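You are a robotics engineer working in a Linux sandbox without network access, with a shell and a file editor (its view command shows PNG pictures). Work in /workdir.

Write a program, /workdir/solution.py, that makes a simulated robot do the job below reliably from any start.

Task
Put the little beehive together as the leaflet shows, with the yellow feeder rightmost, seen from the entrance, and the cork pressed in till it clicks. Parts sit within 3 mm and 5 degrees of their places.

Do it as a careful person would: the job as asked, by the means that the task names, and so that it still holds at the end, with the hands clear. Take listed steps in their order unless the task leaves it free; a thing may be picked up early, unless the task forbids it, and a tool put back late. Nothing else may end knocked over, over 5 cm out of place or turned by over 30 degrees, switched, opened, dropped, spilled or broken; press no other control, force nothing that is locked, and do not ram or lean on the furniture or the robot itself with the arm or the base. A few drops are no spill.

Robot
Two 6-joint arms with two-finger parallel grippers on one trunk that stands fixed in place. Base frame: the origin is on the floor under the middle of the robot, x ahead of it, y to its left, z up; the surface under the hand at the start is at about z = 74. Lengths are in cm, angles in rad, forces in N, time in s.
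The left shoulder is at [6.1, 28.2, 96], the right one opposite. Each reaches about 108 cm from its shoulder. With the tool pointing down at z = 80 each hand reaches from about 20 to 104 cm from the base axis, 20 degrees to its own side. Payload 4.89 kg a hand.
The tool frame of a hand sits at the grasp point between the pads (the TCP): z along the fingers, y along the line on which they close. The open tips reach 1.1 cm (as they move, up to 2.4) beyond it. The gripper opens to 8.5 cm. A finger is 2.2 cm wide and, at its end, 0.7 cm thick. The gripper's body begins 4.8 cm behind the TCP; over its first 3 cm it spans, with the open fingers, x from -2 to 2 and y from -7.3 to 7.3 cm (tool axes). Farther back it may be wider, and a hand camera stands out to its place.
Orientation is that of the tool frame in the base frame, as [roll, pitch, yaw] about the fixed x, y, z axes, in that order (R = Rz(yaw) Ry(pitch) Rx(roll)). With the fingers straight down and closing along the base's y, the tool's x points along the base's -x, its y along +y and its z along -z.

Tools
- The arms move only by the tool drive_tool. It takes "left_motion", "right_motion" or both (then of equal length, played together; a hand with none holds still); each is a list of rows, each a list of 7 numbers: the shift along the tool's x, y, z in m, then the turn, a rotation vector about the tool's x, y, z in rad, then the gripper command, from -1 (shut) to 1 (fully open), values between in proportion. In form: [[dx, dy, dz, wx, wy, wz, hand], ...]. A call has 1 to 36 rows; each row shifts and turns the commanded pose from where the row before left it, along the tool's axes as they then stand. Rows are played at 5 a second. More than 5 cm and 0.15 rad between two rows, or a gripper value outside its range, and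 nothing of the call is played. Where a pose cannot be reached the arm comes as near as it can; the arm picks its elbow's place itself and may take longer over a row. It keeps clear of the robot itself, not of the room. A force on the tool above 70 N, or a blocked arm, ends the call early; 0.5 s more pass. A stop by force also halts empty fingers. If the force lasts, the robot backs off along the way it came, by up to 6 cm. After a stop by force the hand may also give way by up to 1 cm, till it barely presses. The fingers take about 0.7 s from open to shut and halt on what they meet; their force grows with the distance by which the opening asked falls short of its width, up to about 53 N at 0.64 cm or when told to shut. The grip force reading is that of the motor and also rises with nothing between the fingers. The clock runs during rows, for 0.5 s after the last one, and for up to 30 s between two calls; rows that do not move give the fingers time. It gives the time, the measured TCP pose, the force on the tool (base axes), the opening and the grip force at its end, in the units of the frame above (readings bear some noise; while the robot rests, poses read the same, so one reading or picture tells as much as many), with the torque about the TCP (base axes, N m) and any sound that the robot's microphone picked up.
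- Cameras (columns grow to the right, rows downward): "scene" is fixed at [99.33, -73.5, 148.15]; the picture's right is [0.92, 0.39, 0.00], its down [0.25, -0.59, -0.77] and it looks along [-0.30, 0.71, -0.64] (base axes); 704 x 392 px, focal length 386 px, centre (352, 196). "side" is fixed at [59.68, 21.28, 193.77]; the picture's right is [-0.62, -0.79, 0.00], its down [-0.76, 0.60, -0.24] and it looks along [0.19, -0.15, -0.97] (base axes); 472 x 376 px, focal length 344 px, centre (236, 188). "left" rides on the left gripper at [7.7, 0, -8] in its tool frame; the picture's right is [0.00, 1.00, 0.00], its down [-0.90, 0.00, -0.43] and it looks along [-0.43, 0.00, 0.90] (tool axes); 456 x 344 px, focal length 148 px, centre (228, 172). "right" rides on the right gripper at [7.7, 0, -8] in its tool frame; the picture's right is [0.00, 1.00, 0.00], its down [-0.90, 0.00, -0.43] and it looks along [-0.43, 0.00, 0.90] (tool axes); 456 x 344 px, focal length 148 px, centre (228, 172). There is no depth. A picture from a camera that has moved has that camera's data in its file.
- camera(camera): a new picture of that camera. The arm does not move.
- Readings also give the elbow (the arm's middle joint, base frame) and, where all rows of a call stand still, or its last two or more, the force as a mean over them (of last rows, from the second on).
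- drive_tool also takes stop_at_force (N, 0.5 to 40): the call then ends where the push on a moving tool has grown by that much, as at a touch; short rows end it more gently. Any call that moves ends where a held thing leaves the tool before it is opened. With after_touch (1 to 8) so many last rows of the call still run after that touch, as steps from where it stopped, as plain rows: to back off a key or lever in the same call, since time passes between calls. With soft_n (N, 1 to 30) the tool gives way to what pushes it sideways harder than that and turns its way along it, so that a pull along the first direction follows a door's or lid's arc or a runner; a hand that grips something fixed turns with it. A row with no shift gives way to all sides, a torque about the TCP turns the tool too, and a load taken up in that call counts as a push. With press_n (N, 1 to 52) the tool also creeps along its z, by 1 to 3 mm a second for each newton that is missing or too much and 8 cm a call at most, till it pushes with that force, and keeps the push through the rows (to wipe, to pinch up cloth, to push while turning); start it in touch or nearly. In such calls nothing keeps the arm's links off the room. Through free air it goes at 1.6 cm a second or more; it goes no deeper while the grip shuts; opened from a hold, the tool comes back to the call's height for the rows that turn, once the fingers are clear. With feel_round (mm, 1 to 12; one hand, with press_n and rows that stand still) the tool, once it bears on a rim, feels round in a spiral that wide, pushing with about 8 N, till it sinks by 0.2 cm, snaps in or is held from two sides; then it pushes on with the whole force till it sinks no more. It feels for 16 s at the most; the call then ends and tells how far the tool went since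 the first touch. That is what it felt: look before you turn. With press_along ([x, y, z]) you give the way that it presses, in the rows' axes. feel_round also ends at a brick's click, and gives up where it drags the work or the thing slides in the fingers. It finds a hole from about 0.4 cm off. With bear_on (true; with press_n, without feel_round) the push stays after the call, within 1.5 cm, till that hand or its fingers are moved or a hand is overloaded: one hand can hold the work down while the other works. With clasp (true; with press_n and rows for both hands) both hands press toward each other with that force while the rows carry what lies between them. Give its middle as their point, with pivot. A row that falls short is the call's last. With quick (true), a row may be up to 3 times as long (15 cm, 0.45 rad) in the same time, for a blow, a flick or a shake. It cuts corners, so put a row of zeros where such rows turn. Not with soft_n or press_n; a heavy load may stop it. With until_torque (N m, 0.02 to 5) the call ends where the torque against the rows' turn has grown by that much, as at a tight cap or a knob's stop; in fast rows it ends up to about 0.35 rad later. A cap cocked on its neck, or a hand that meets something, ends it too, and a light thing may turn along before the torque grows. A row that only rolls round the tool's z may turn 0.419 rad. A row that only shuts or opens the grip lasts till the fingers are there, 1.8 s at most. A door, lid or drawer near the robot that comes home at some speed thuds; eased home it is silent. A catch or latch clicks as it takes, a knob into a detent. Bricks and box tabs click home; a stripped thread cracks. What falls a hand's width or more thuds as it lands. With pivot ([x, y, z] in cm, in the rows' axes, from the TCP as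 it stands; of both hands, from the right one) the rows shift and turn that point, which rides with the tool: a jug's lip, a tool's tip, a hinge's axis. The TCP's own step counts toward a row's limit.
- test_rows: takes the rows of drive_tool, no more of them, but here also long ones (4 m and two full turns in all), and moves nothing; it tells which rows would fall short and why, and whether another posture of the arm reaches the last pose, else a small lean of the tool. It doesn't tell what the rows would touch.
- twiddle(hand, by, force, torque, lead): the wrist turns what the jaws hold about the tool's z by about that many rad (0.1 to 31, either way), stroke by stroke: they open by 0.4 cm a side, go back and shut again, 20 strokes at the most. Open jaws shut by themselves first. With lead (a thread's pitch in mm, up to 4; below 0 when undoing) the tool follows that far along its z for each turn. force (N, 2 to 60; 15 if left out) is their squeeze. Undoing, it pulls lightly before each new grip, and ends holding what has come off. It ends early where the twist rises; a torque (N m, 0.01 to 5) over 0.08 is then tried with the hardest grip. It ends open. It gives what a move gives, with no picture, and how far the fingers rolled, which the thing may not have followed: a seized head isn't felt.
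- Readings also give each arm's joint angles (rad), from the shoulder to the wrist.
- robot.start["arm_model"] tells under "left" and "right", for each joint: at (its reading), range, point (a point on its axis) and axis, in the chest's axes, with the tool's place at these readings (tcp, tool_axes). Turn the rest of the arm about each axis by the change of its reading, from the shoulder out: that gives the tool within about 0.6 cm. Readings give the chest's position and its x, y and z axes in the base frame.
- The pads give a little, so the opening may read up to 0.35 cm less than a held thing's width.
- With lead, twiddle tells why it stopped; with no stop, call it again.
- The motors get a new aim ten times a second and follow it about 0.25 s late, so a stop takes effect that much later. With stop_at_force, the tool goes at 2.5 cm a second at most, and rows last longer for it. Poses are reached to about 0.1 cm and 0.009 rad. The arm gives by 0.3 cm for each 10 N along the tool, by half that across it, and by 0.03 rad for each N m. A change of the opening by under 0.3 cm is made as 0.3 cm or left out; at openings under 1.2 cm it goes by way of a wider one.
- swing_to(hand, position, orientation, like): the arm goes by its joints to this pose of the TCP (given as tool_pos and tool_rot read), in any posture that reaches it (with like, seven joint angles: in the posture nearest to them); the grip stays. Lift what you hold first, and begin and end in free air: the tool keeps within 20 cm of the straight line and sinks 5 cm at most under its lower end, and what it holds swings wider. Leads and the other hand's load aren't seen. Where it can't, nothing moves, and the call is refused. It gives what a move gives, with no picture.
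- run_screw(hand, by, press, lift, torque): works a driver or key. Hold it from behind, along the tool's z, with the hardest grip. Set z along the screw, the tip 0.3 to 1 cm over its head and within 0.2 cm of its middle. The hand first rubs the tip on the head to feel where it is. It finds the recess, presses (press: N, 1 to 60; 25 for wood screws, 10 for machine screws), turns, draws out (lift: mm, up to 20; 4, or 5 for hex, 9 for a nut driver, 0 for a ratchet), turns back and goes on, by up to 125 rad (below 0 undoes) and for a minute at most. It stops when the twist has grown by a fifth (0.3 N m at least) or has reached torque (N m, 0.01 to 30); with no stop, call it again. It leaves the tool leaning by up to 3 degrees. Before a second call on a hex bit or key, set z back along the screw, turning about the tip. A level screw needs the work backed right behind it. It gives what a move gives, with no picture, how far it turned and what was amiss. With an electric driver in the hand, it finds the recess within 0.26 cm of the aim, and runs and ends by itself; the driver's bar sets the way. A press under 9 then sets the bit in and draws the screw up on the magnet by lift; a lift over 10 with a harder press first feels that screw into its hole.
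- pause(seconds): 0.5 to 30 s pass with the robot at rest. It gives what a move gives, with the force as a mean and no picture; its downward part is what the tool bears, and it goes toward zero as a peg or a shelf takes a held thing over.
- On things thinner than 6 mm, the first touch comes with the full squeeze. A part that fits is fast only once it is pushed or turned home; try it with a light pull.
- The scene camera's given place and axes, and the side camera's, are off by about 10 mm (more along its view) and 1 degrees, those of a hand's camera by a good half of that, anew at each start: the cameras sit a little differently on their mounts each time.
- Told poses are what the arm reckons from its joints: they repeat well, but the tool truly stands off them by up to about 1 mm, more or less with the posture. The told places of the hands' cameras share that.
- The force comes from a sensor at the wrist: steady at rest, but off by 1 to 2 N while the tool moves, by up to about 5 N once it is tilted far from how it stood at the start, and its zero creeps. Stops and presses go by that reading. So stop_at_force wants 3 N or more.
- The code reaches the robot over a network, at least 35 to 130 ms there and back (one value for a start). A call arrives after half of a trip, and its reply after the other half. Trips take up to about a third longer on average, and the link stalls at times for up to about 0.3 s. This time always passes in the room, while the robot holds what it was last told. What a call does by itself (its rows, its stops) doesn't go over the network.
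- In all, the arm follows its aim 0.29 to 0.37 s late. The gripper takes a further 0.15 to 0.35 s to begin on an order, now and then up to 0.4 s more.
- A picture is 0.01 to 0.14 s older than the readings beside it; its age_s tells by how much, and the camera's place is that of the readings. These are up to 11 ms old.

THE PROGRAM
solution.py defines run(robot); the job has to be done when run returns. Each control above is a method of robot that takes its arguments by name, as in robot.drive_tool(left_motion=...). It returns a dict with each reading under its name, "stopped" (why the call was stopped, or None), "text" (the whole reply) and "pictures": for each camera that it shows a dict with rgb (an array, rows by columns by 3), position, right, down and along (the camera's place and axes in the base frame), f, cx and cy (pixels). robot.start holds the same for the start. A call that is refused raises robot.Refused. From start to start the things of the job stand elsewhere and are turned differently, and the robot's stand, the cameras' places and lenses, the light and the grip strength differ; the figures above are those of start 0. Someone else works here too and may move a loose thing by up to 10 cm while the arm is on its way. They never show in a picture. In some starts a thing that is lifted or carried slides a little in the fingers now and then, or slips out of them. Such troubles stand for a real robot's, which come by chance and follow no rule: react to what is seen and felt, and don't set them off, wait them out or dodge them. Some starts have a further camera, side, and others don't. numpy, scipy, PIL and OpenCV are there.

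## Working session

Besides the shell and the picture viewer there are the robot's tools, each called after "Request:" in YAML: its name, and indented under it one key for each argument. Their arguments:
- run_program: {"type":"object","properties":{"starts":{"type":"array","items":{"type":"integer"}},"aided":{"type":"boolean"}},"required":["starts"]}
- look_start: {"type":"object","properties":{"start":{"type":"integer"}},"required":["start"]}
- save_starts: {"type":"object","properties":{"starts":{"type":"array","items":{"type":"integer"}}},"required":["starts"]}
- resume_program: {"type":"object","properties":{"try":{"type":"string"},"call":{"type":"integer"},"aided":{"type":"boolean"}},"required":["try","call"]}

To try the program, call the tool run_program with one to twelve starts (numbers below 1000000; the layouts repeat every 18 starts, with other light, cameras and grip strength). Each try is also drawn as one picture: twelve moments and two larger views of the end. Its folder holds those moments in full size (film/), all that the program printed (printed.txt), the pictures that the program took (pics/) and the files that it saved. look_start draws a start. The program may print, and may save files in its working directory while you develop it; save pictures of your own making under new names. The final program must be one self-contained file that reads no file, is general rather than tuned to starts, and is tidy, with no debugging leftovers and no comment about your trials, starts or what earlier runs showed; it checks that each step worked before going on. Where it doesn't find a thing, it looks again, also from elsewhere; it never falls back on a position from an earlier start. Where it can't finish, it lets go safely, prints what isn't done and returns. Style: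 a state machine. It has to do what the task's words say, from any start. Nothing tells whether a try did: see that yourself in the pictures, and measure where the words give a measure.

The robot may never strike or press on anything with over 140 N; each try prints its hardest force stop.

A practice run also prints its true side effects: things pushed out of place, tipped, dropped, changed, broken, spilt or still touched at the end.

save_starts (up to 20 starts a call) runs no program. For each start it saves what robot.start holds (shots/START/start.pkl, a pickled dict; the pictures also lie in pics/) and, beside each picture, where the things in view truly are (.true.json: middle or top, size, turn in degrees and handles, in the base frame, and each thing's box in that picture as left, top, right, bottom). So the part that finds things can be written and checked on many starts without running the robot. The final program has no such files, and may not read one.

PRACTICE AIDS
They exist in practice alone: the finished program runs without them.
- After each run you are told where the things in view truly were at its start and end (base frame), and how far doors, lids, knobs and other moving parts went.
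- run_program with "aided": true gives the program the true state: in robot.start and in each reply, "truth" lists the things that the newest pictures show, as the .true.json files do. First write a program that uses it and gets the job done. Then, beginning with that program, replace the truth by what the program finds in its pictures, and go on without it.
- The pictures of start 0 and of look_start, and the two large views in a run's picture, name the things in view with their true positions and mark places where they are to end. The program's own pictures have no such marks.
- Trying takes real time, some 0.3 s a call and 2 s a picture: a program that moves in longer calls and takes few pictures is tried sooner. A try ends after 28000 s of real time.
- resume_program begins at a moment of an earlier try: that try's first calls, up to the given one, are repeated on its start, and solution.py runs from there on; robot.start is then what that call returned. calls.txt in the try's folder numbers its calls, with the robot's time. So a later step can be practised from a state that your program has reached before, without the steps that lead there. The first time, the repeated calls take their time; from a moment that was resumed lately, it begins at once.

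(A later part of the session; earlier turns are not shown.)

```bash
cd /workdir/runs && sed -n '/^SEAT/,$p' 008_start28/trace.txt | cut -c1-220 | grep -v 'fit #' | head -60
```

```text
SEAT #41 real 76
      hold [-0.07  0.04  0.08  0.13 -0.62  0.19] err [ 0.06  0.12 -0.06] yaw 0.0 tilt 0.5/1
      hive [ 80.55   0.31  74.14   0.35  -0.07 -91.96] err [0.04 0.06 0.13] yaw 0.0 tilt 0.3/0
    #43 t81 l rows 2 {'stop_at_force': 6.0} [74.18, 0.46, 83.25] w 1.2 F [-0.2, 0.2, 0.8] T [-0.01, -0.03, 0.0]
    #44 t83 l rows 8 {'stop_at_force': 6.0} [74.12, 0.38, 81.02] w 1.2 F [0.1, -0.4, 0.8] T [0.08, 0.0, 0.02] stopped in row 7 (left hand): TOUCH
      lower (-0.5, array([0., 0., 0.])) -> 2.39
    #45 t85 l rows 4 {'stop_at_force': 14} [74.18, 0.41, 82.2] w 1.2 F [-0.1, 0.0, 0.2] T [0.02, 0.0, 0.0]
      hold [-0.03  0.05 -0.03  0.01 -0.56  0.21] err [0.03 0.15 0.07] yaw 0.0 tilt 0.2/1
      hive [ 80.55   0.31  74.14   0.38  -0.1  -91.96] err [0.04 0.06 0.13] yaw 0.0 tilt 0.4/0
    #47 t86 l rows 2 {'stop_at_force': 6.0} [74.21, 0.52, 82.22] w 1.2 F [-0.2, -0.1, 0.0] T [0.03, -0.04, 0.01]
    #48 t88 l rows 6 {'stop_at_force': 6.0} [74.16, 0.4, 80.96] w 1.2 F [0.1, 0.4, 0.3] T [0.12, -0.01, 0.02] stopped in row 5 (left hand): TOUCH
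      lower (-0.5, array([0., 0., 0.])) -> 2.44
    #49 t90 l rows 4 {'stop_at_force': 14} [74.14, 0.45, 82.16] w 1.2 F [0.2, -0.5, -0.2] T [0.09, 0.03, 0.0]
      hold [-0.05  0.04 -0.04  0.03 -0.4   0.07] err [0.01 0.12 0.04] yaw 0.1 tilt 0.5/1
      hive [ 80.55   0.31  74.14   0.4   -0.09 -91.93] err [0.04 0.06 0.13] yaw 0.1 tilt 0.4/0
    #51 t91 l rows 2 {'stop_at_force': 6.0} [74.13, 0.46, 82.15] w 1.2 F [-0.2, -0.8, -0.1] T [0.11, -0.03, 0.01]
    #52 t93 l rows 6 {'stop_at_force': 6.0} [74.22, 0.44, 80.05] w 1.2 F [-0.1, -0.4, 0.2] T [0.06, -0.02, 0.01]
    #53 t96 l rows 12 {'stop_at_force': 6.0} [74.2, 0.43, 78.47] w 1.2 F [-0.6, 0.2, 1.0] T [0.03, -0.07, 0.01] stopped in row 12 (left hand): TOUCH
      lower (-0.5, array([0., 0., 0.])) -> -0.03
    #54 t97 l rows 2  [74.2, 0.43, 78.47] w 2.96 F [-0.5, -0.2, 0.4] T [0.03, -0.06, 0.01]
    #55 t100 l rows 8 {'stop_at_force': 8} [74.14, 0.41, 81.52] w 2.96 F [-0.2, -0.1, -0.3] T [0.04, -0.02, -0.01]
CHECK #55 real 92
      hive [ 80.58   0.27  74.15   0.29  -0.04 -91.9 ] err [0.08 0.02 0.15] yaw 0.1 tilt 0.3/0
  CHECK entrance block (np.float64(0.7609828110444709), array([-0.  , -0.35,  0.46]), np.float64(0.7343029219701549)) BAD err [ 0.07 -0.27  0.57] yaw 0.8 tilt 4.1/0
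CHOOSE #56 real 92
== entrance block at [74.16  0.06 75.8  -2.81  3.62 88.72] left lean 0 cant 0 Pinch(x=0, y=0, bottom=0.75, heading=1.5707963267948966, width=1.2, openings=(3.0, 2.0), drawback=0.0) open 3.0/3.0 cost 0.0 -> hive [74.18  0
APPROACH #56 real 93
    #57 t101 l rows 2  [74.13, 0.42, 82.33] w 2.96 F [-0.3, -0.4, -0.2] T [0.08, -0.04, -0.01]
    #58 t102 l rows 2  [74.26, 0.27, 82.53] w 2.96 F [-0.3, 0.1, 0.1] T [-0.01, -0.03, 0.0]
      locate entrance block True err [ 0.06 -0.43  0.93] yaw 0.1 tilt 7.2/0
GRASP #59 real 94
    #60 t103 l rows 2  [74.25, 0.28, 82.53] w 2.96 F [0.4, 0.6, 0.5] T [-0.08, 0.06, -0.01]
    #61 t106 l rows 9 {'stop_at_force': 4} [74.16, 0.29, 79.44] w 2.96 F [0.1, 0.1, 0.8] T [0.01, 0.01, 0.02]
      locate entrance block True err [ 0.05 -0.56  1.08] yaw 0.3 tilt 7.8/0
    #63 t107 l rows 2 {'stop_at_force': 4} [74.13, 0.13, 79.43] w 2.96 F [-0.1, 0.0, 0.6] T [0.01, -0.03, 0.02]
    #64 t109 l rows 2  [74.13, 0.13, 79.44] w 1.2 F [-0.4, 0.3, 1.1] T [0.01, -0.01, 0.03]
    #65 t112 l rows 11 {'stop_at_force': 14} [74.16, 0.16, 83.68] w 1.2 F [0.1, 0.1, -0.4] T [-0.01, 0.01, 0.0]
      hold [-0.37  0.02  0.71  0.85 -6.76  0.03] err [0.01 0.02 0.17] yaw 0.1 tilt 0.8/3
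CARRY #66 real 101
    #67 t113 l rows 2  [74.18, 0.17, 83.98] w 1.2 F [0.1, 0.7, 0.1] T [-0.09, 0.0, -0.01]
    #68 t114 l rows 3  [71.17, 5.39, 84.06] w 1.2 F [-0.3, 0.5, 0.2] T [-0.05, -0.04, -0.01]
      hold [-0.41  0.02  0.86  1.57 -7.97 -0.02] err [0.08 0.15 0.1 ] yaw 0.2 tilt 1.5/4
      hive [ 80.57   0.3   74.13   0.22  -0.06 -91.92] err [0.06 0.05 0.12] yaw 0.1 tilt 0.2/0
    #70 t116 l rows 3  [74.24, 0.19, 84.13] w 1.2 F [-0.2, 1.1, 0.2] T [-0.13, -0.02, 0.0]
SEAT #70 real 105
      hold [-0.44  0.04  0.86  1.79 -7.14  0.14] err [0.01 0.07 0.06] yaw 0.0 tilt 0.9/3
      hive [ 80.58   0.3   74.13   0.33  -0.08 -91.89] err [0.07 0.05 0.12] yaw 0.1 tilt 0.3/0
    #72 t117 l rows 2 {'stop_at_force': 6.0} [74.23, 0.16, 84.15] w 1.2 F [-0.4, 0.6, -0.2] T [-0.08, -0.04, 0.0]
    #73 t120 l rows 9 {'stop_at_force': 6.0} [74.22, 0.18, 80.89] w 1.2 F [0.3, 0.3, 0.8] T [-0.02, 0.03, 0.01]
    #74 t122 l rows 11 {'stop_at_force': 6.0} [74.19, 0.15, 79.43] w 1.2 F [0.3, 0.5, 1.0] T [-0.11, 0.05, 0.0] stopped in row 11 (left hand): TOUCH
      lower (-0.5, array([0., 0., 0.])) -> -0.01
    #75 t124 l rows 2  [74.19, 0.15, 79.43] w 2.96 F [0.3, 0.7, 0.1] T [-0.1, 0.04, -0.01]
    #76 t126 l rows 8 {'stop_at_force': 8} [74.18, 0.16, 82.45] w 2.96 F [0.0, 0.3, -0.2] T [-0.04, 0.01, -0.01]
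CHECK #76 real 112
      hive [ 80.57   0.29  74.15   0.28  -0.06 -91.88] err [0.06 0.03 0.15] yaw 0.1 tilt 0.3/0
  CHECK entrance block (np.float64(0.7216588326283271), array([ 0.03, -0.39,  0.68]), np.float64(1.0432552160281432)) BAD err [ 0.1  -0.29  0.79] yaw 1.1 tilt 5.6/0
CHOOSE #77 real 113
== entrance block at [74.21  0.01 76.02 -4.87  3.92 88.98] left lean 0 cant 0 Pinch(x=0, y=0, bottom=0.75, heading=1.5707963267948966, width=1.2, openings=(3.0, 2.0), drawback=0.0) open 3.0/3.0 cost 0.0 -> hive [74.17  0
APPROACH #77 real 113
    #78 t128 l rows 2  [74.17, 0.16, 82.88] w 2.96 F [0.2, 0.4, -0.2] T [-0.07, 0.03, -0.01]
```

```bash
cd /workdir && wc -l src/*.py dev/*.py && cat src/a_head.py src/e_parts.py
```

```text
    92 src/a_head.py
   119 src/b_solids.py
    46 src/c_gripper.py
   222 src/d_view.py
   170 src/e_parts.py
   228 src/f_search.py
   128 src/g_arm.py
   236 src/h_plan.py
   124 src/i_hand.py
   296 src/j_machine.py
    34 dev/ba.py
    34 dev/base0.py
    46 dev/base1.py
    22 dev/col.py
     8 dev/data.py
    70 dev/debug.py
    78 dev/dims.py
    14 dev/gt.py
    13 dev/gt2.py
    46 dev/kin.py
    30 dev/lib.py
     8 dev/logs.py
    24 dev/overlay.py
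    62 dev/pmodels.py
    17 dev/rect.py
    14 dev/sheet.py
    42 dev/sil.py
    41 dev/sil2.py
     8 dev/t1.py
    22 dev/t10.py
    13 dev/t11.py
     8 dev/t12.py
    13 dev/t13.py
     6 dev/t2.py
    14 dev/t3.py
    34 dev/t4.py
     8 dev/t5.py
    22 dev/t6.py
    10 dev/t7.py
    14 dev/t8.py
     8 dev/t9.py
    14 dev/top.py
    17 dev/truths.py
  2475 total
"""Assembles the little beehive with a two-armed robot.

The parts are found with the hand cameras by fitting solid models to the pictures.  A state machine
then takes them one by one, in the leaflet's order, through find, grasp, carry, seat and check.
Lengths are in cm and angles in rad; a pose is a 4 x 4 matrix in the robot's base frame.
"""
import dataclasses
import enum
import functools
import itertools

import cv2
import numpy as np
from scipy.spatial import ConvexHull
from scipy.spatial.transform import Rotation

HANDS = ("left", "right")
UP = np.array([0.0, 0.0, 1.0])


# ---------------------------------------------------------------------------------------- poses

def shift(x=0.0, y=0.0, z=0.0):
    pose = np.eye(4)
    pose[:3, 3] = x, y, z
    return pose


def turn(x=0.0, y=0.0, z=0.0):
    """The pose of a rotation vector."""
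    pose = np.eye(4)
    pose[:3, :3] = cv2.Rodrigues(np.array([x, y, z], float))[0]
    return pose


def upright(x, y, z, yaw):
    return shift(x, y, z) @ turn(z=yaw)


def tool_down(x, y, z, yaw=0.0, lean=0.0):
    """The tool pointing down, its camera behind it as seen along yaw, its fingers leaning ahead by lean."""
    return upright(x, y, z, yaw) @ turn(y=np.pi - lean)


def pose_of(position, axes):
    pose = shift(*position)
    pose[:3, :3] = Rotation.from_matrix(np.transpose(axes)).as_matrix()
    return pose


def inverse(pose):
    out = np.eye(4)
    out[:3, :3] = pose[:3, :3].T
    out[:3, 3] = -pose[:3, :3].T @ pose[:3, 3]
    return out


def carried(pose, points):
    return points @ pose[:3, :3].T + pose[:3, 3]


def rotation_vector(pose):
    return Rotation.from_matrix(pose[:3, :3]).as_rotvec()


def yaw_of(pose):
    return np.arctan2(pose[1, 0] - pose[0, 1], pose[0, 0] + pose[1, 1])


def tilt_of(pose):
    return np.arccos(np.clip(pose[2, 2], -1, 1))


def apart(a, b):
    """Distance and angle between two poses."""
    return np.linalg.norm(a[:3, 3] - b[:3, 3]), np.linalg.norm(rotation_vector(inverse(a) @ b))


def blend(a, b, share):
    """The pose that lies this share of the straight way from a to b."""
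    pose = a @ turn(*share * rotation_vector(inverse(a) @ b))
    pose[:3, 3] = a[:3, 3] + share * (b[:3, 3] - a[:3, 3])
    return pose


def wrapped(angle, period=2 * np.pi):
    return (angle + period / 2) % period - period / 2


def unit(vectors):
    return vectors / np.maximum(np.linalg.norm(vectors, axis=-1, keepdims=True), 1e-9)



# ---------------------------------------------------------------------------------------- parts
# A part's frame has its origin in the middle of its underside and x along the hive's long side.
# The entrance looks toward -y, so that +x is to the right for one who stands before it.

TABLE_HEIGHT = 74.0
TABLE = (Model(green=[box(30, 150, -100, 100, -3, 0)]), shift(z=TABLE_HEIGHT))
SPIGOT = 0.55           # how deep a tier sits in the collar of the one below
SLOTS = np.array([-1.5, -0.5, 0.5, 1.5])
SLOT_PITCH, RACK_PITCH = 3.5, 4.3
LUG_DEPTH = 0.8         # from a box's rim down to the tops of its frames


def wall(*outline):
    return ring(7.6, 5.8, outline)


def collar(height):
    return wall((0.58, height - SPIGOT), (1.2, height - SPIGOT), (1.2, height), (0.81, height))


def lining(height):
    return wall((0, 0), (0.58, 0), (0.58, height - SPIGOT), (0, height - SPIGOT))


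def cladding(height):
    return wall((0.58, 0.5), (1.2, 0.5), (1.2, height - SPIGOT), (0.58, height - SPIGOT)) + collar(height)


def notched_rails(pitch, end, bottom, ledge):
    """Two rails along x, each with five teeth between which four frames hang."""
    solids = mirrored(box(-end, end, 5.1, 5.8, bottom, ledge), y=True)
    for middle in pitch * np.arange(-2, 3):
        corners = np.array([(sign * (pitch / 2 - notch) + middle, z) for sign in (-1, 1)
                            for notch, z in ((0.92, ledge), (1.48, ledge + 1.02))])
        corners[np.abs(corners[:, 0]) > 2 * pitch, 0] = np.sign(middle) * end
        solids += mirrored(prism(corners, 1, 5.1, 5.8), y=True)
    return solids


def floor_model():
    solids = [box(-7.6, 7.6, -5.8, 5.8, 0, 1.2), box(-3.6, 3.6, -7, -5.8, 0, 1.2), box(-5, 5, -10, -7, 0, 1.2)]
    for front, *rest in (wall((0, 0), (1.2, 0), (1.2, 3.8 - SPIGOT), (0, 3.8 - SPIGOT)), collar(3.8)):
        solids += rest + mirrored(np.maximum(front, [3.6, -np.inf, -np.inf]), x=True)
    for y in (-7.45, -5.7):
        solids += mirrored(box(2.05, 3.6, y, y + 0.35, 1.2, 1.8), x=True)
    return Model(cedar=solids)


def box_model(height, paint):
    return Model(pine=lining(height) + notched_rails(SLOT_PITCH, 7.6, height - 3, height - 2),
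                 **{paint: cladding(height)})


def frame_model(height, paint, comb):
    bars = [box(-0.9, 0.9, -5.7, 5.7, height - 1.2, height), box(-0.9, 0.9, -4.7, 4.7, 0, 0.4)]
    bars += mirrored(box(-0.9, 0.9, 4.3, 4.7, 0.4, height - 1.2), y=True)
    return Model(**{paint: bars, comb: [box(-0.77, 0.77, -4.3, 4.3, 0.4, height - 1.2)]})


def feeder_model():
    trough, rim = (ring(0.65, 4.4, [(0, low), (0.25, low), (0.25, high), (0, high)])
                   for low, high in ((0, 9.7), (9.7, 9.8)))
    return Model(ochre=trough + [box(-0.65, 0.65, -4.4, 4.4, 0, 0.4)],
                 yellow=rim + mirrored(box(-0.9, 0.9, 4.65, 5.7, 8.6, 9.8), y=True))


def cover_model():
    circle = np.array([(np.cos(angle), np.sin(angle)) for angle in np.arange(17) * np.pi / 8])
    rim = circle / np.abs(circle).max(axis=1, keepdims=True) * [7.6, 5.8]
    plate = [prism(np.vstack([1.1 * circle[k:k + 2], rim[k:k + 2]]), 2, 0.3, 1.0) for k in range(16)]
    return Model(cedar=plate, pine=lining(3.0), mint=cladding(3.0))


def roof_model():
    slope = prism([(0, 3.71), (0.86, 3.71), (9.6, 1.29), (9.55, 0.97), (0, 3.39)], 1, -7.6, 7.6)
    return Model(slate=mirrored(slope, x=True), cedar=[box(-0.88, 0.88, -7.55, 7.55, 3.7, 5.4)],
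                 white=[prism([(-8.8, 0.5), (8.8, 0.5), (8.8, 1.15), (0, 3.39), (-8.8, 1.15)], 1, -7, 7)],
                 pine=[box(-8.18, 8.18, -6.38, 6.38, 0, 0.5)])


def rack_model(ledge, **frames):
    solids = [box(-8.77, 8.77, -6.38, 6.38, 0, 0.8)] + notched_rails(RACK_PITCH, 8.77, 0.8, ledge)
    solids += mirrored(box(-8.77, 8.77, 5.8, 6.38, 0.8, ledge + 0.57), y=True)
    painted = {"cedar": solids}
    for part, (half, low, high) in {"bar": (5.7, ledge, ledge + 1.2), "comb": (4.7, 1.6, ledge)}.items():
        if part in frames:
            painted.setdefault(frames[part], []).extend(box(x - 0.9, x + 0.9, -half, half, low, high)
                                                        for x in RACK_PITCH * SLOTS)
    return Model(**painted)


@dataclasses.dataclass(frozen=True)
class Pinch:
    """A place where the fingers can take a part from above."""
    x: float
    y: float
    bottom: float       # the height to which the finger tips go down
    heading: float      # of the line on which they close
    width: float
    openings: tuple     # for going down over it, the preferred one first
    drawback: float = 0.0


def wall_pinches(height, depth, railed=False):
    width = 1.9 if railed else 1.2
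    return ([Pinch(side * 8.2, y, height - depth, 0, 1.2, (3.0, 2.0), abs(y) / 5)
             for side in (-1, 1) for y in (-3.3, 0, 3.3)]
            + [Pinch(x, side * (7 - width / 2), height - depth, np.pi / 2, width, (width + 1.8, width + 0.8),
                     abs(x) / 5 + 0.5 * railed) for side in (-1, 1) for x in (-3.5, 0, 3.5)])


def bar_pinches(height):
    return [Pinch(0, y, height - depth, 0, 1.8, (3.4, 2.8, 2.2), abs(y) / 5 + 1.5 - depth)
            for y in (-3.6, -1.8, 0, 1.8, 3.6) for depth in (1.5, 1.0)]


@dataclasses.dataclass(eq=False)
class Kind:
    name: str
    model: Model
    pinches: list = ()
    symmetry: int = 2       # in how many ways, turned about the vertical, it looks the same
    levels: tuple = (0.0,)  # how far above the table it may stand or hang
    loaded: Model = None    # how a rack looks with its frames

    @property
    def looks(self):
        return [self.model] + [self.loaded] * bool(self.loaded)


FLOOR = Kind("floor", floor_model(), [p for p in wall_pinches(3.8, 2.2) if p.y > -6], symmetry=1)
BLOCK = Kind("entrance block", Model(red=[box(-3.5, 3.5, -0.6, 0.6, 0.7, 1.95)]
                                     + mirrored(box(1.2, 3.5, -0.6, 0.6, 0, 0.7), x=True)),
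             [Pinch(x, 0, 0.75 - abs(x) / 7, np.pi / 2, 1.2, (3.0, 2.0), abs(x) / 2) for x in (-2.6, 0, 2.6)])
DEEP_BOX = Kind("deep box", box_model(11.6, "blue"), wall_pinches(11.6, 2.9, railed=True))
DEEP_FRAME = Kind("deep frame", frame_model(9.8, "cedar", "brood"), bar_pinches(9.8), levels=(0.0, 0.8, 1.6))
FEEDER = Kind("feeder", feeder_model(), bar_pinches(9.8), levels=(0.0, 0.8, 1.6))
EXCLUDER = Kind("queen excluder", Model(pine=lining(3.0) + cladding(3.0), wire=[box(-7.6, 7.6, -5.8, 5.8, 0.2, 0.58)]),
                wall_pinches(3.0, 2.0))
SHALLOW_BOX = Kind("shallow box", box_model(8.4, "white"), wall_pinches(8.4, 2.9, railed=True))
SHALLOW_FRAME = Kind("shallow frame", frame_model(6.6, "pine", "honey"), bar_pinches(6.6), levels=(0.0, 0.8, 1.6))
COVER = Kind("inner cover", cover_model(), wall_pinches(3.0, 1.7))
CORK = Kind("cork", Model(pine=[lathe((1.5, 2.1), (1.5, 0.95)), lathe((1.06, 0.95), (0.97, 0))]),
            [Pinch(0, 0, 1.1, heading, 3.0, (5.0, 4.0)) for heading in np.arange(8) * np.pi / 8], symmetry=16)
ROOF = Kind("roof", roof_model(), [Pinch(0, y, 3.9, 0, 1.8, (3.6,), abs(y) / 4) for y in (-3, 0, 3)])
DEEP_RACK = Kind("deep rack", rack_model(10.2), loaded=rack_model(10.2, bar="cedar", comb="brood"))
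SHALLOW_RACK = Kind("shallow rack", rack_model(7.0), loaded=rack_model(7.0, bar="pine", comb="honey"))
RACK_OF = {DEEP_FRAME: DEEP_RACK, FEEDER: DEEP_RACK, SHALLOW_FRAME: SHALLOW_RACK}
INVENTORY = {ROOF: 1, DEEP_BOX: 1, SHALLOW_BOX: 1, EXCLUDER: 1, COVER: 1, FLOOR: 1, DEEP_RACK: 1,
             SHALLOW_RACK: 1, DEEP_FRAME: 3, FEEDER: 1, SHALLOW_FRAME: 4, BLOCK: 1, CORK: 1}


def hive_steps():
    """The leaflet's steps after the floor: each part's kind and its place in the floor's frame."""
    steps, level = [(BLOCK, shift(0, -6.4, 1.2))], 3.8 - SPIGOT
    for tier, frames in ((DEEP_BOX, [DEEP_FRAME] * 3 + [FEEDER]), (EXCLUDER, []),
                         (SHALLOW_BOX, [SHALLOW_FRAME] * 4), (COVER, []), (ROOF, [])):
        top = level + tier.model.high[2]
        steps.append((tier, shift(z=level)))
        steps += [(frame, shift(x, 0, top - LUG_DEPTH - frame.model.high[2]))
                  for frame, x in zip(frames, SLOT_PITCH * SLOTS)]
        if tier is COVER:
            steps.append((CORK, shift(z=level + 0.05)))
        level = top - SPIGOT
    return steps


STEPS = hive_steps()
```

```bash
cd /workdir && cat src/i_hand.py src/j_machine.py
```

```text
# ---------------------------------------------------------------------------------------- hands

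ROWS_A_CALL = 36
ROW_TURN = 0.13


class Trouble(Exception):
    """Something went otherwise than planned."""


def evenly(path, step):
    """Poses along a path that lie no more than a step and a row's turn apart."""
    spans = [max(distance / step, angle / ROW_TURN) + 1e-6 for distance, angle in map(apart, path, path[1:])]
    ends = np.r_[0, np.cumsum(spans)]
    places = np.interp(np.linspace(0, ends[-1], int(ends[-1]) + 2)[1:], ends, np.arange(len(path)))
    before = np.minimum(places.astype(int), len(path) - 2)
    return [blend(path[index], path[index + 1], place - index) for place, index in zip(places, before)]


class Hand:
    """Drives one arm with its gripper, and takes its camera's pictures."""

    def __init__(self, robot, name):
        self.robot, self.name, self.reading = robot, name, robot.start
        self.arm = Arm(robot.start, name)
        self.rest = tool_down(*self.arm.base[:2] * [1, 1.1] + [50, 0], TABLE_HEIGHT + 34)
        self.mount_error = np.eye(4)
        self.opening = FULL_OPENING     # as last asked
        self.held = None                # the thing in the fingers
        self.hold = None                # its pose in the tool frame

    def read(self, quantity):
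        return np.array(self.reading[f"{self.name}_{quantity}"], float)

    @property
    def pose(self):
        return pose_of(self.read("tool_pos"), Rotation.from_euler("xyz", self.read("tool_rot")).as_matrix().T)

    @property
    def width(self):
        return float(np.clip(self.read("width"), 0, FULL_OPENING))

    @property
    def body(self):
        return body_points(max(self.width, self.opening), self.held and (self.held.kind.model, self.hold))

    def play(self, steps, **options):
        """One call of drive_tool, with a row for each of these changes of pose; True if a touch ended it."""
        command = 2 * self.opening / FULL_OPENING - 1
        rows = [[*map(float, step[:3, 3] / 100), *map(float, rotation_vector(step)), command] for step in steps]
        self.reading = self.robot.drive_tool(**{f"{self.name}_motion": rows}, **options)
        stopped = self.reading["stopped"]
        if self.held:
            self.held.pose = self.pose @ self.hold
            if self.width < 0.6 or "left the tool" in (stopped or ""):
                raise Trouble(f"the {self.held.kind.name} left the fingers")
        if stopped and "as much as was asked" not in stopped:
            raise Trouble(stopped)
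        return bool(stopped)

    def follow(self, poses, step=3.5, **options):
        """Moves along the poses and comes to rest; True if a touch ended the move."""
        while poses:
            path = evenly([self.pose] + poses, step)
            path, poses = [self.pose] + path[:ROWS_A_CALL - 1], path[ROWS_A_CALL - 1:]
            steps = [inverse(a) @ b for a, b in zip(path, path[1:])]
            if self.play(steps + [np.eye(4)] * (not poses), **options):
                return True
            distance, angle = apart(self.pose, path[-1])
            if distance > 1 or angle > 0.08:
                raise Trouble(f"the {self.name} arm fell short of its pose")
        return False

    def feel(self, pose, force=5.0, step=0.45):
        """Goes straight toward the pose until it touches something; True if it did."""
        return self.follow([pose], step, stop_at_force=force)

    def travel(self, goal, skyline):
        """Goes over all that stands in the way, to the goal or as near above it as is free."""
        way = route(self.arm, skyline, self.body, self.pose, goal)
        if way is None:
            raise Trouble(f"there is no way for the {self.name} arm")
        if way[0][2, 3] > self.pose[2, 3] + 0.3:
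            self.follow(way[:1], step=2)
        self.follow(way[1:])

    def set_opening(self, opening):
        if opening != self.opening:
            self.opening = opening
            self.play([np.eye(4)] * 2)

    def let_go(self, opening):
        self.held = None
        self.set_opening(opening)

    def picture(self):
        return self.robot.camera(camera=self.name)["pictures"][self.name]

    def view_of(self, picture, opening):
        clear = clear_of_gripper(picture, CAMERA_MOUNT @ self.mount_error, opening)
        return View(picture, camera_pose(picture) @ self.mount_error, clear)

    def look(self):
        return self.view_of(self.picture(), self.width)

    def vantage(self, near, points, skyline, solids):
        """A pose beside this one, and turned as it is, from which the camera sees most of the points."""
        offsets = [(0, 0, 0)] + [(reach * np.cos(angle), reach * np.sin(angle), 0) for reach in (6, 12, 18)
                                 for angle in np.arange(12) * np.pi / 6]
        poses = np.array([shift(*offset) @ near for offset in offsets])
        poses[:, 2, 3] += skyline.lacking(self.arm, self.body, poses)
        points = points[np.random.default_rng(0).permutation(len(points))[:150]]
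        blank = self.view_of(self.robot.start["pictures"][self.name], self.width)
        scores = []
        for pose, strain in zip(poses, self.arm.strain(poses)):
            blank.pose = pose @ CAMERA_MOUNT
            sight = points[blank.sees(blank.project(points))] - blank.eye
            distances = np.linalg.norm(sight, axis=1)
            held = [(self.held.kind.model, pose @ self.hold)] if self.held else []
            seen = cast(held + solids, blank.eye, unit(sight))[0] > distances - 0.1
            scores.append((1 / np.maximum(distances[seen], 14)).sum() / (1 + strain / 4) + 1e-3 * np.isfinite(strain))
        return poses[np.argmax(scores)]


# -------------------------------------------------------------------------------- state machine

TOUR = ((72, 8, 0.0), (88, 8, 0.2), (88, 56, 0.2), (72, 56, 0.0))    # x, y and lean of the left hand's viewpoints
SURE_SCORE, FAIR_SCORE = 0.95, 0.8
GOOD_MATCH, LEAST_MATCH = 0.55, 0.35
MOST_ATTEMPTS = 10      # at one step
SEAT_FORCE, CORK_FORCE = 6.0, 52.0


class State(enum.Enum):
    SURVEY = enum.auto()        # look over the table and find the parts
    SEARCH = enum.auto()        # look again, from elsewhere, for what is missing
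    CHOOSE = enum.auto()        # choose the next part, hand, grasp and goal
    APPROACH = enum.auto()      # go over the part and see where it stands now
    GRASP = enum.auto()
    CARRY = enum.auto()
    SEAT = enum.auto()          # lower the part into its place and let go
    PRESS = enum.auto()         # push the cork home
    CHECK = enum.auto()         # see whether the part sits where it should
    RECOVER = enum.auto()       # take stock after trouble
    FINISH = enum.auto()
    DONE = enum.auto()


def levelled(thing):
    """The thing's pose, set upright on its support if it is nearly so, and the leeway for fitting it from there."""
    height = thing.pose[2, 3] - TABLE_HEIGHT
    level = min(thing.kind.levels, key=lambda each: abs(each - height))
    if abs(level - height) > 0.45 or tilt_of(thing.pose) > 0.08:
        return thing.pose, (0.8, 0.8, 0.5, 0.06, 0.06, 0.1)
    give = (0.25, 0.03, 0.03) if thing.kind in RACK_OF else (0.08, 0.005, 0.005)
    return upright(*thing.pose[:2, 3], TABLE_HEIGHT + level, yaw_of(thing.pose)), (0.8, 0.8, *give, 0.1)


class Builder:
    """Builds the hive.  Each state is a method that returns the next state."""

    def __init__(self, robot):
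        self.hands = [Hand(robot, name) for name in HANDS]
        self.scene = Scene()
        self.planner = Planner([hand.arm for hand in self.hands], self.scene)
        self.site = None        # where the hive is to stand
        self.plan = None
        self.views = []         # of the hive, taken on the way to it
        self.attempts = 0       # since the hive last grew
        self.problem = None

    def run(self):
        state = State.SURVEY
        while state is not State.DONE:
            try:
                state = getattr(self, state.name.lower())()
            except (Trouble, self.hands[0].robot.Refused) as trouble:
                self.problem, self.attempts = str(trouble), self.attempts + 1
                state = State.DONE if state is State.FINISH else State.RECOVER

    @property
    def hand(self):
        return self.hands[self.plan.side]

    @property
    def goal(self):
        return self.plan.goal if self.plan.place is None else self.scene.floor.pose @ self.plan.place

    @property
    def skyline(self):
        return Skyline(self.scene.without(*(hand.held for hand in self.hands)))

    def missing(self):
        return [kind for kind, count in INVENTORY.items() if kind.pinches and len(self.scene.all(kind)) < count]

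    def take_turn(self, hand):
        """Sends the other hand out of this one's way."""
        for other in self.hands:
            if other is not hand and apart(other.pose, other.rest)[0] > 2:
                other.travel(other.rest, self.skyline)

    # ---- seeing

    def locate(self, thing, views):
        """Updates a loose thing's pose from close views; False if they don't show it."""
        model, others = thing.kind.model, self.scene.solids(thing)
        guess, leeway = levelled(thing)
        found = fit(views, [(model, np.eye(4))], guess, others, leeway, (12, 5, 2))
        if found.match < GOOD_MATCH:
            x, y = thing.pose[:2, 3]
            twins = [twin.solid for twin in self.scene.all(thing.kind) if twin is not thing]
            for _, pose in self.scene.sightings(views, thing.kind, (x - 14, x + 14, y - 14, y + 14), 1, others)[:2]:
                other = fit(views, [(model, np.eye(4))], pose, others, leeway, (5, 2))
                if other.match > max(found.match + 0.1, GOOD_MATCH) and not crowds(thing.kind, other.pose, twins):
                    found = other
        if found.match < LEAST_MATCH or paint_match(views, model, found.pose, others) < 0.3:
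            return False
        thing.pose = found.pose
        return True

    def look_holding(self):
        """Takes a picture, and sees in it how the part now sits in the fingers."""
        hand, thing, view = self.hand, self.hand.held, self.hand.look()
        found = fit([view], [(thing.kind.model, hand.hold)], hand.pose, self.scene.solids(thing),
                    (0.8, 0.08, 0.8, 0.03, 0.12, 0.02), (16, 6, 2))
        if found.match < LEAST_MATCH:
            raise Trouble(f"the {thing.kind.name} isn't seen in the fingers")
        thing.pose = found.pose @ hand.hold
        hand.hold = inverse(hand.pose) @ thing.pose
        view.carrying = [thing.solid]
        return view

    def locate_hive(self, views):
        """Updates the hive's pose from close views of its top tiers."""
        hive = sorted(self.scene.hive, key=lambda thing: -thing.points[:, 2].max())
        top = [thing for thing in hive if thing.points[:, 2].max() > hive[0].points[:, 2].max() - 9]
        others = self.scene.solids(*top, *(hand.held for hand in self.hands))
        middle = shift(z=hive[0].points[:, 2].max() - TABLE_HEIGHT)
        group = [(thing.kind.model, inverse(middle) @ thing.place) for thing in top]
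        guess = upright(*self.scene.floor.pose[:2, 3], TABLE_HEIGHT, yaw_of(self.scene.floor.pose)) @ middle
        found = fit(views, group, guess, others, (0.7, 0.7, 0.1, 0.003, 0.003, 0.06), (10, 4, 2))
        if found.match < LEAST_MATCH:
            raise Trouble("the hive isn't seen where it stood")
        for thing in hive:
            thing.pose = found.pose @ inverse(middle) @ thing.place

    def view_point(self, near):
        """A pose for the hand, near this one, with a good view of the hive's top."""
        points = np.vstack([thing.points for thing in self.scene.hive])
        points = points[points[:, 2] > points[:, 2].max() - 3]
        return self.hand.vantage(near, points, self.skyline, [thing.solid for thing in self.scene.hive])

    # ---- states

    def survey(self):
        views = []
        for hand, offset in zip(self.hands, (0, -64)):
            hand.set_opening(FULL_OPENING)
            pictures = [hand.picture()]
            self.take_turn(hand)
            for x, y, lean in TOUR if offset == 0 else TOUR[::-1]:
                hand.follow([tool_down(x, y + offset, TABLE_HEIGHT + 26.5, 0, lean)], step=4.5)
                pictures.append(hand.picture())
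            hand.mount_error = mount_error(pictures)[0]
            views += [hand.view_of(picture, FULL_OPENING) for picture in pictures]
        for kind, count in INVENTORY.items():
            self.scene.discover(views, kind, count, SURE_SCORE if kind.pinches else FAIR_SCORE)
        return State.SEARCH if self.missing() else State.CHOOSE

    def search(self):
        x, y = self.plan.thing.pose[:2, 3] if self.plan else (80, 0)
        spots = [(x - 10, y), (x - 4, y + 12), (x - 4, y - 12)]
        spots += [(x, y) for y in (50, 30, 10, -10, -30, -50) for x in (68, 90)]
        views = []
        for number, (x, y) in enumerate(spots):
            hand = self.hands[int(y < 0)]
            poses = np.array([tool_down(x - back, y, TABLE_HEIGHT + 22, 0, 0.25) for back in range(0, 40, 4)])
            poses[:, 2, 3] += self.skyline.lacking(hand.arm, hand.body, poses)
            self.take_turn(hand)
            hand.travel(poses[np.argmin(hand.arm.strain(poses))], self.skyline)
            hand.set_opening(FULL_OPENING)
            views.append(hand.look())
            for kind in self.missing() if number % 3 == 2 else ():
                self.scene.discover(views, kind, INVENTORY[kind], SURE_SCORE if number < len(spots) - 1 else FAIR_SCORE)
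            if not self.missing():
                return State.CHOOSE
        self.problem = "not found: " + ", ".join(kind.name for kind in self.missing())
        return State.FINISH

    def choose(self):
        if len(self.scene.hive) > len(STEPS) or self.attempts > MOST_ATTEMPTS:
            return State.FINISH
        if self.site is None:
            self.scene.surface = Skyline.covered(np.vstack([thing.points for thing in self.scene.things]))
            self.site = self.planner.site()
        floor = self.scene.floor
        if floor.place is None and same_place(FLOOR, floor.pose, self.site, 1.5):
            floor.place = np.eye(4)
        plan = self.planner.next_move(self.site)
        if plan is None:
            self.problem = "no grasp and no way were found for the next part"
            return State.FINISH
        self.plan, self.attempts = plan, self.attempts + 1
        return State.APPROACH

    def approach(self):
        hand, thing, planned = self.hand, self.plan.thing, self.plan.thing.pose
        self.take_turn(hand)
        hand.travel(raised(thing.pose @ self.plan.taking, 3), self.skyline)
        hand.set_opening(self.plan.opening)
        if not self.locate(thing, [hand.look()]):
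            self.scene.things.remove(thing)
            return State.SEARCH
        return State.GRASP if same_place(thing.kind, planned, thing.pose, 1.0) else State.CHOOSE

    def grasp(self):
        hand, plan, thing = self.hand, self.plan, self.plan.thing
        above, aim = hand.pose, thing.pose @ plan.taking
        hand.follow([raised(aim, above[2, 3] - aim[2, 3])])
        touched = hand.feel(aim, force=4) and hand.pose[2, 3] > aim[2, 3] + 0.3
        if touched or not self.locate(thing, [hand.look()]) or apart(aim, thing.pose @ plan.taking)[0] > 0.7:
            raise Trouble(f"the {thing.kind.name} wasn't between the fingers")
        if apart(hand.pose, thing.pose @ plan.taking)[0] > 0.12:
            hand.feel(thing.pose @ plan.taking, force=4)
        hand.set_opening(0)
        if abs(hand.width - plan.pinch.width + 0.1) > 0.35:
            raise Trouble(f"the fingers didn't shut on the {thing.kind.name}")
        hand.held, hand.hold = thing, inverse(plan.grasp)
        rise = self.skyline.lacking(hand.arm, hand.body, hand.pose[None])[0]
        if hand.feel(raised(hand.pose, rise), force=14):
            raise Trouble(f"the {thing.kind.name} is caught")
        self.look_holding()
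        return State.CARRY

    def carry(self):
        hand, self.views = self.hand, []
        if self.plan.place is not None:
            hand.travel(self.view_point(self.goal @ inverse(hand.hold)), self.skyline)
            self.views.append(self.look_holding())
            self.locate_hive(self.views)
        hand.travel(self.goal @ inverse(hand.hold), self.skyline)
        return State.SEAT

    def lower(self, height, nudge):
        """Lines the held part up by sight and lowers it to this height over its goal; returns how high it ended."""
        hand = self.hand
        self.views = self.views[:1] + [self.look_holding()]
        if self.plan.place is not None:
            self.locate_hive(self.views)
        aim = shift(*nudge) @ self.goal @ inverse(hand.hold)
        hand.feel(raised(aim, hand.pose[2, 3] - aim[2, 3]), SEAT_FORCE)
        slow = max(height, 1.5)
        if not hand.feel(raised(aim, slow), SEAT_FORCE) and height < slow:
            hand.feel(raised(aim, height), SEAT_FORCE, step=0.2)
        return hand.pose[2, 3] - aim[2, 3]

    def seat(self):
        hand, kind = self.hand, self.plan.thing.kind
        if kind in RACK_OF and self.plan.place is not None:
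            self.lower(2.8, np.zeros(3))
        nudge = np.zeros(3)
        for _ in range(7):
            height = self.lower(-0.5, nudge)
            if height < (0.6 if kind is CORK else 0.25) or self.plan.place is None:
                break
            hand.feel(raised(hand.pose, 1.2), force=14)
        else:
            raise Trouble(f"the {kind.name} doesn't go into its place")
        hand.let_go(self.plan.release)
        hand.feel(raised(hand.pose, 3), force=8)
        return State.PRESS if kind is CORK and self.plan.place is not None else State.CHECK

    def press(self):
        hand = self.hand
        hand.set_opening(0)
        top = self.goal @ shift(z=-0.5) @ self.plan.grasp
        hand.feel(top, force=4, step=0.3)
        down = list(map(float, -UP @ hand.pose[:3, :3]))
        hand.play([np.eye(4)] * 15, press_n=CORK_FORCE, press_along=down)
        hand.follow([raised(hand.pose, 3)], step=1)
        return State.CHECK

    def check(self):
        hand, plan, thing = self.hand, self.plan, self.plan.thing
        views = [hand.look()]
        if plan.place is None:
            if not self.locate(thing, views):
                self.scene.things.remove(thing)
                return State.SEARCH
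            return State.CHOOSE
        thing.pose = self.goal
        if thing.kind.model.high[0] > 8:
            hand.travel(self.view_point(raised(hand.pose, 2)), self.skyline)
            views.append(hand.look())
        self.locate_hive(views)
        found = fit(views, [(thing.kind.model, np.eye(4))], self.goal, self.scene.solids(thing),
                    (0.6, 0.6, 0.8, 0.06, 0.06, 0.06 * (thing.kind is not CORK)), (10, 4, 2))
        thing.pose = found.pose
        off = carried(found.pose, thing.kind.model.points) - carried(self.goal, thing.kind.model.points)
        self.off = found.match, off.mean(axis=0), off[:, 2].max()
        if found.match > LEAST_MATCH and np.linalg.norm(off.mean(axis=0)) < 0.3 and off[:, 2].max() < 0.4:
            thing.pose, thing.place, self.attempts = self.goal, plan.place, 0
        return State.CHOOSE

    def recover(self):
        return State.FINISH

    def finish(self):
        for hand in self.hands:
            if not hand.held:
                hand.travel(hand.rest, self.skyline)
        left = [kind.name for kind, _ in STEPS[max(len(self.scene.hive) - 1, 0):]]
        print(f"Not done ({self.problem}): {', '.join(left)}" if left else "The hive is built.")
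        return State.DONE


def run(robot):
    Builder(robot).run()
```

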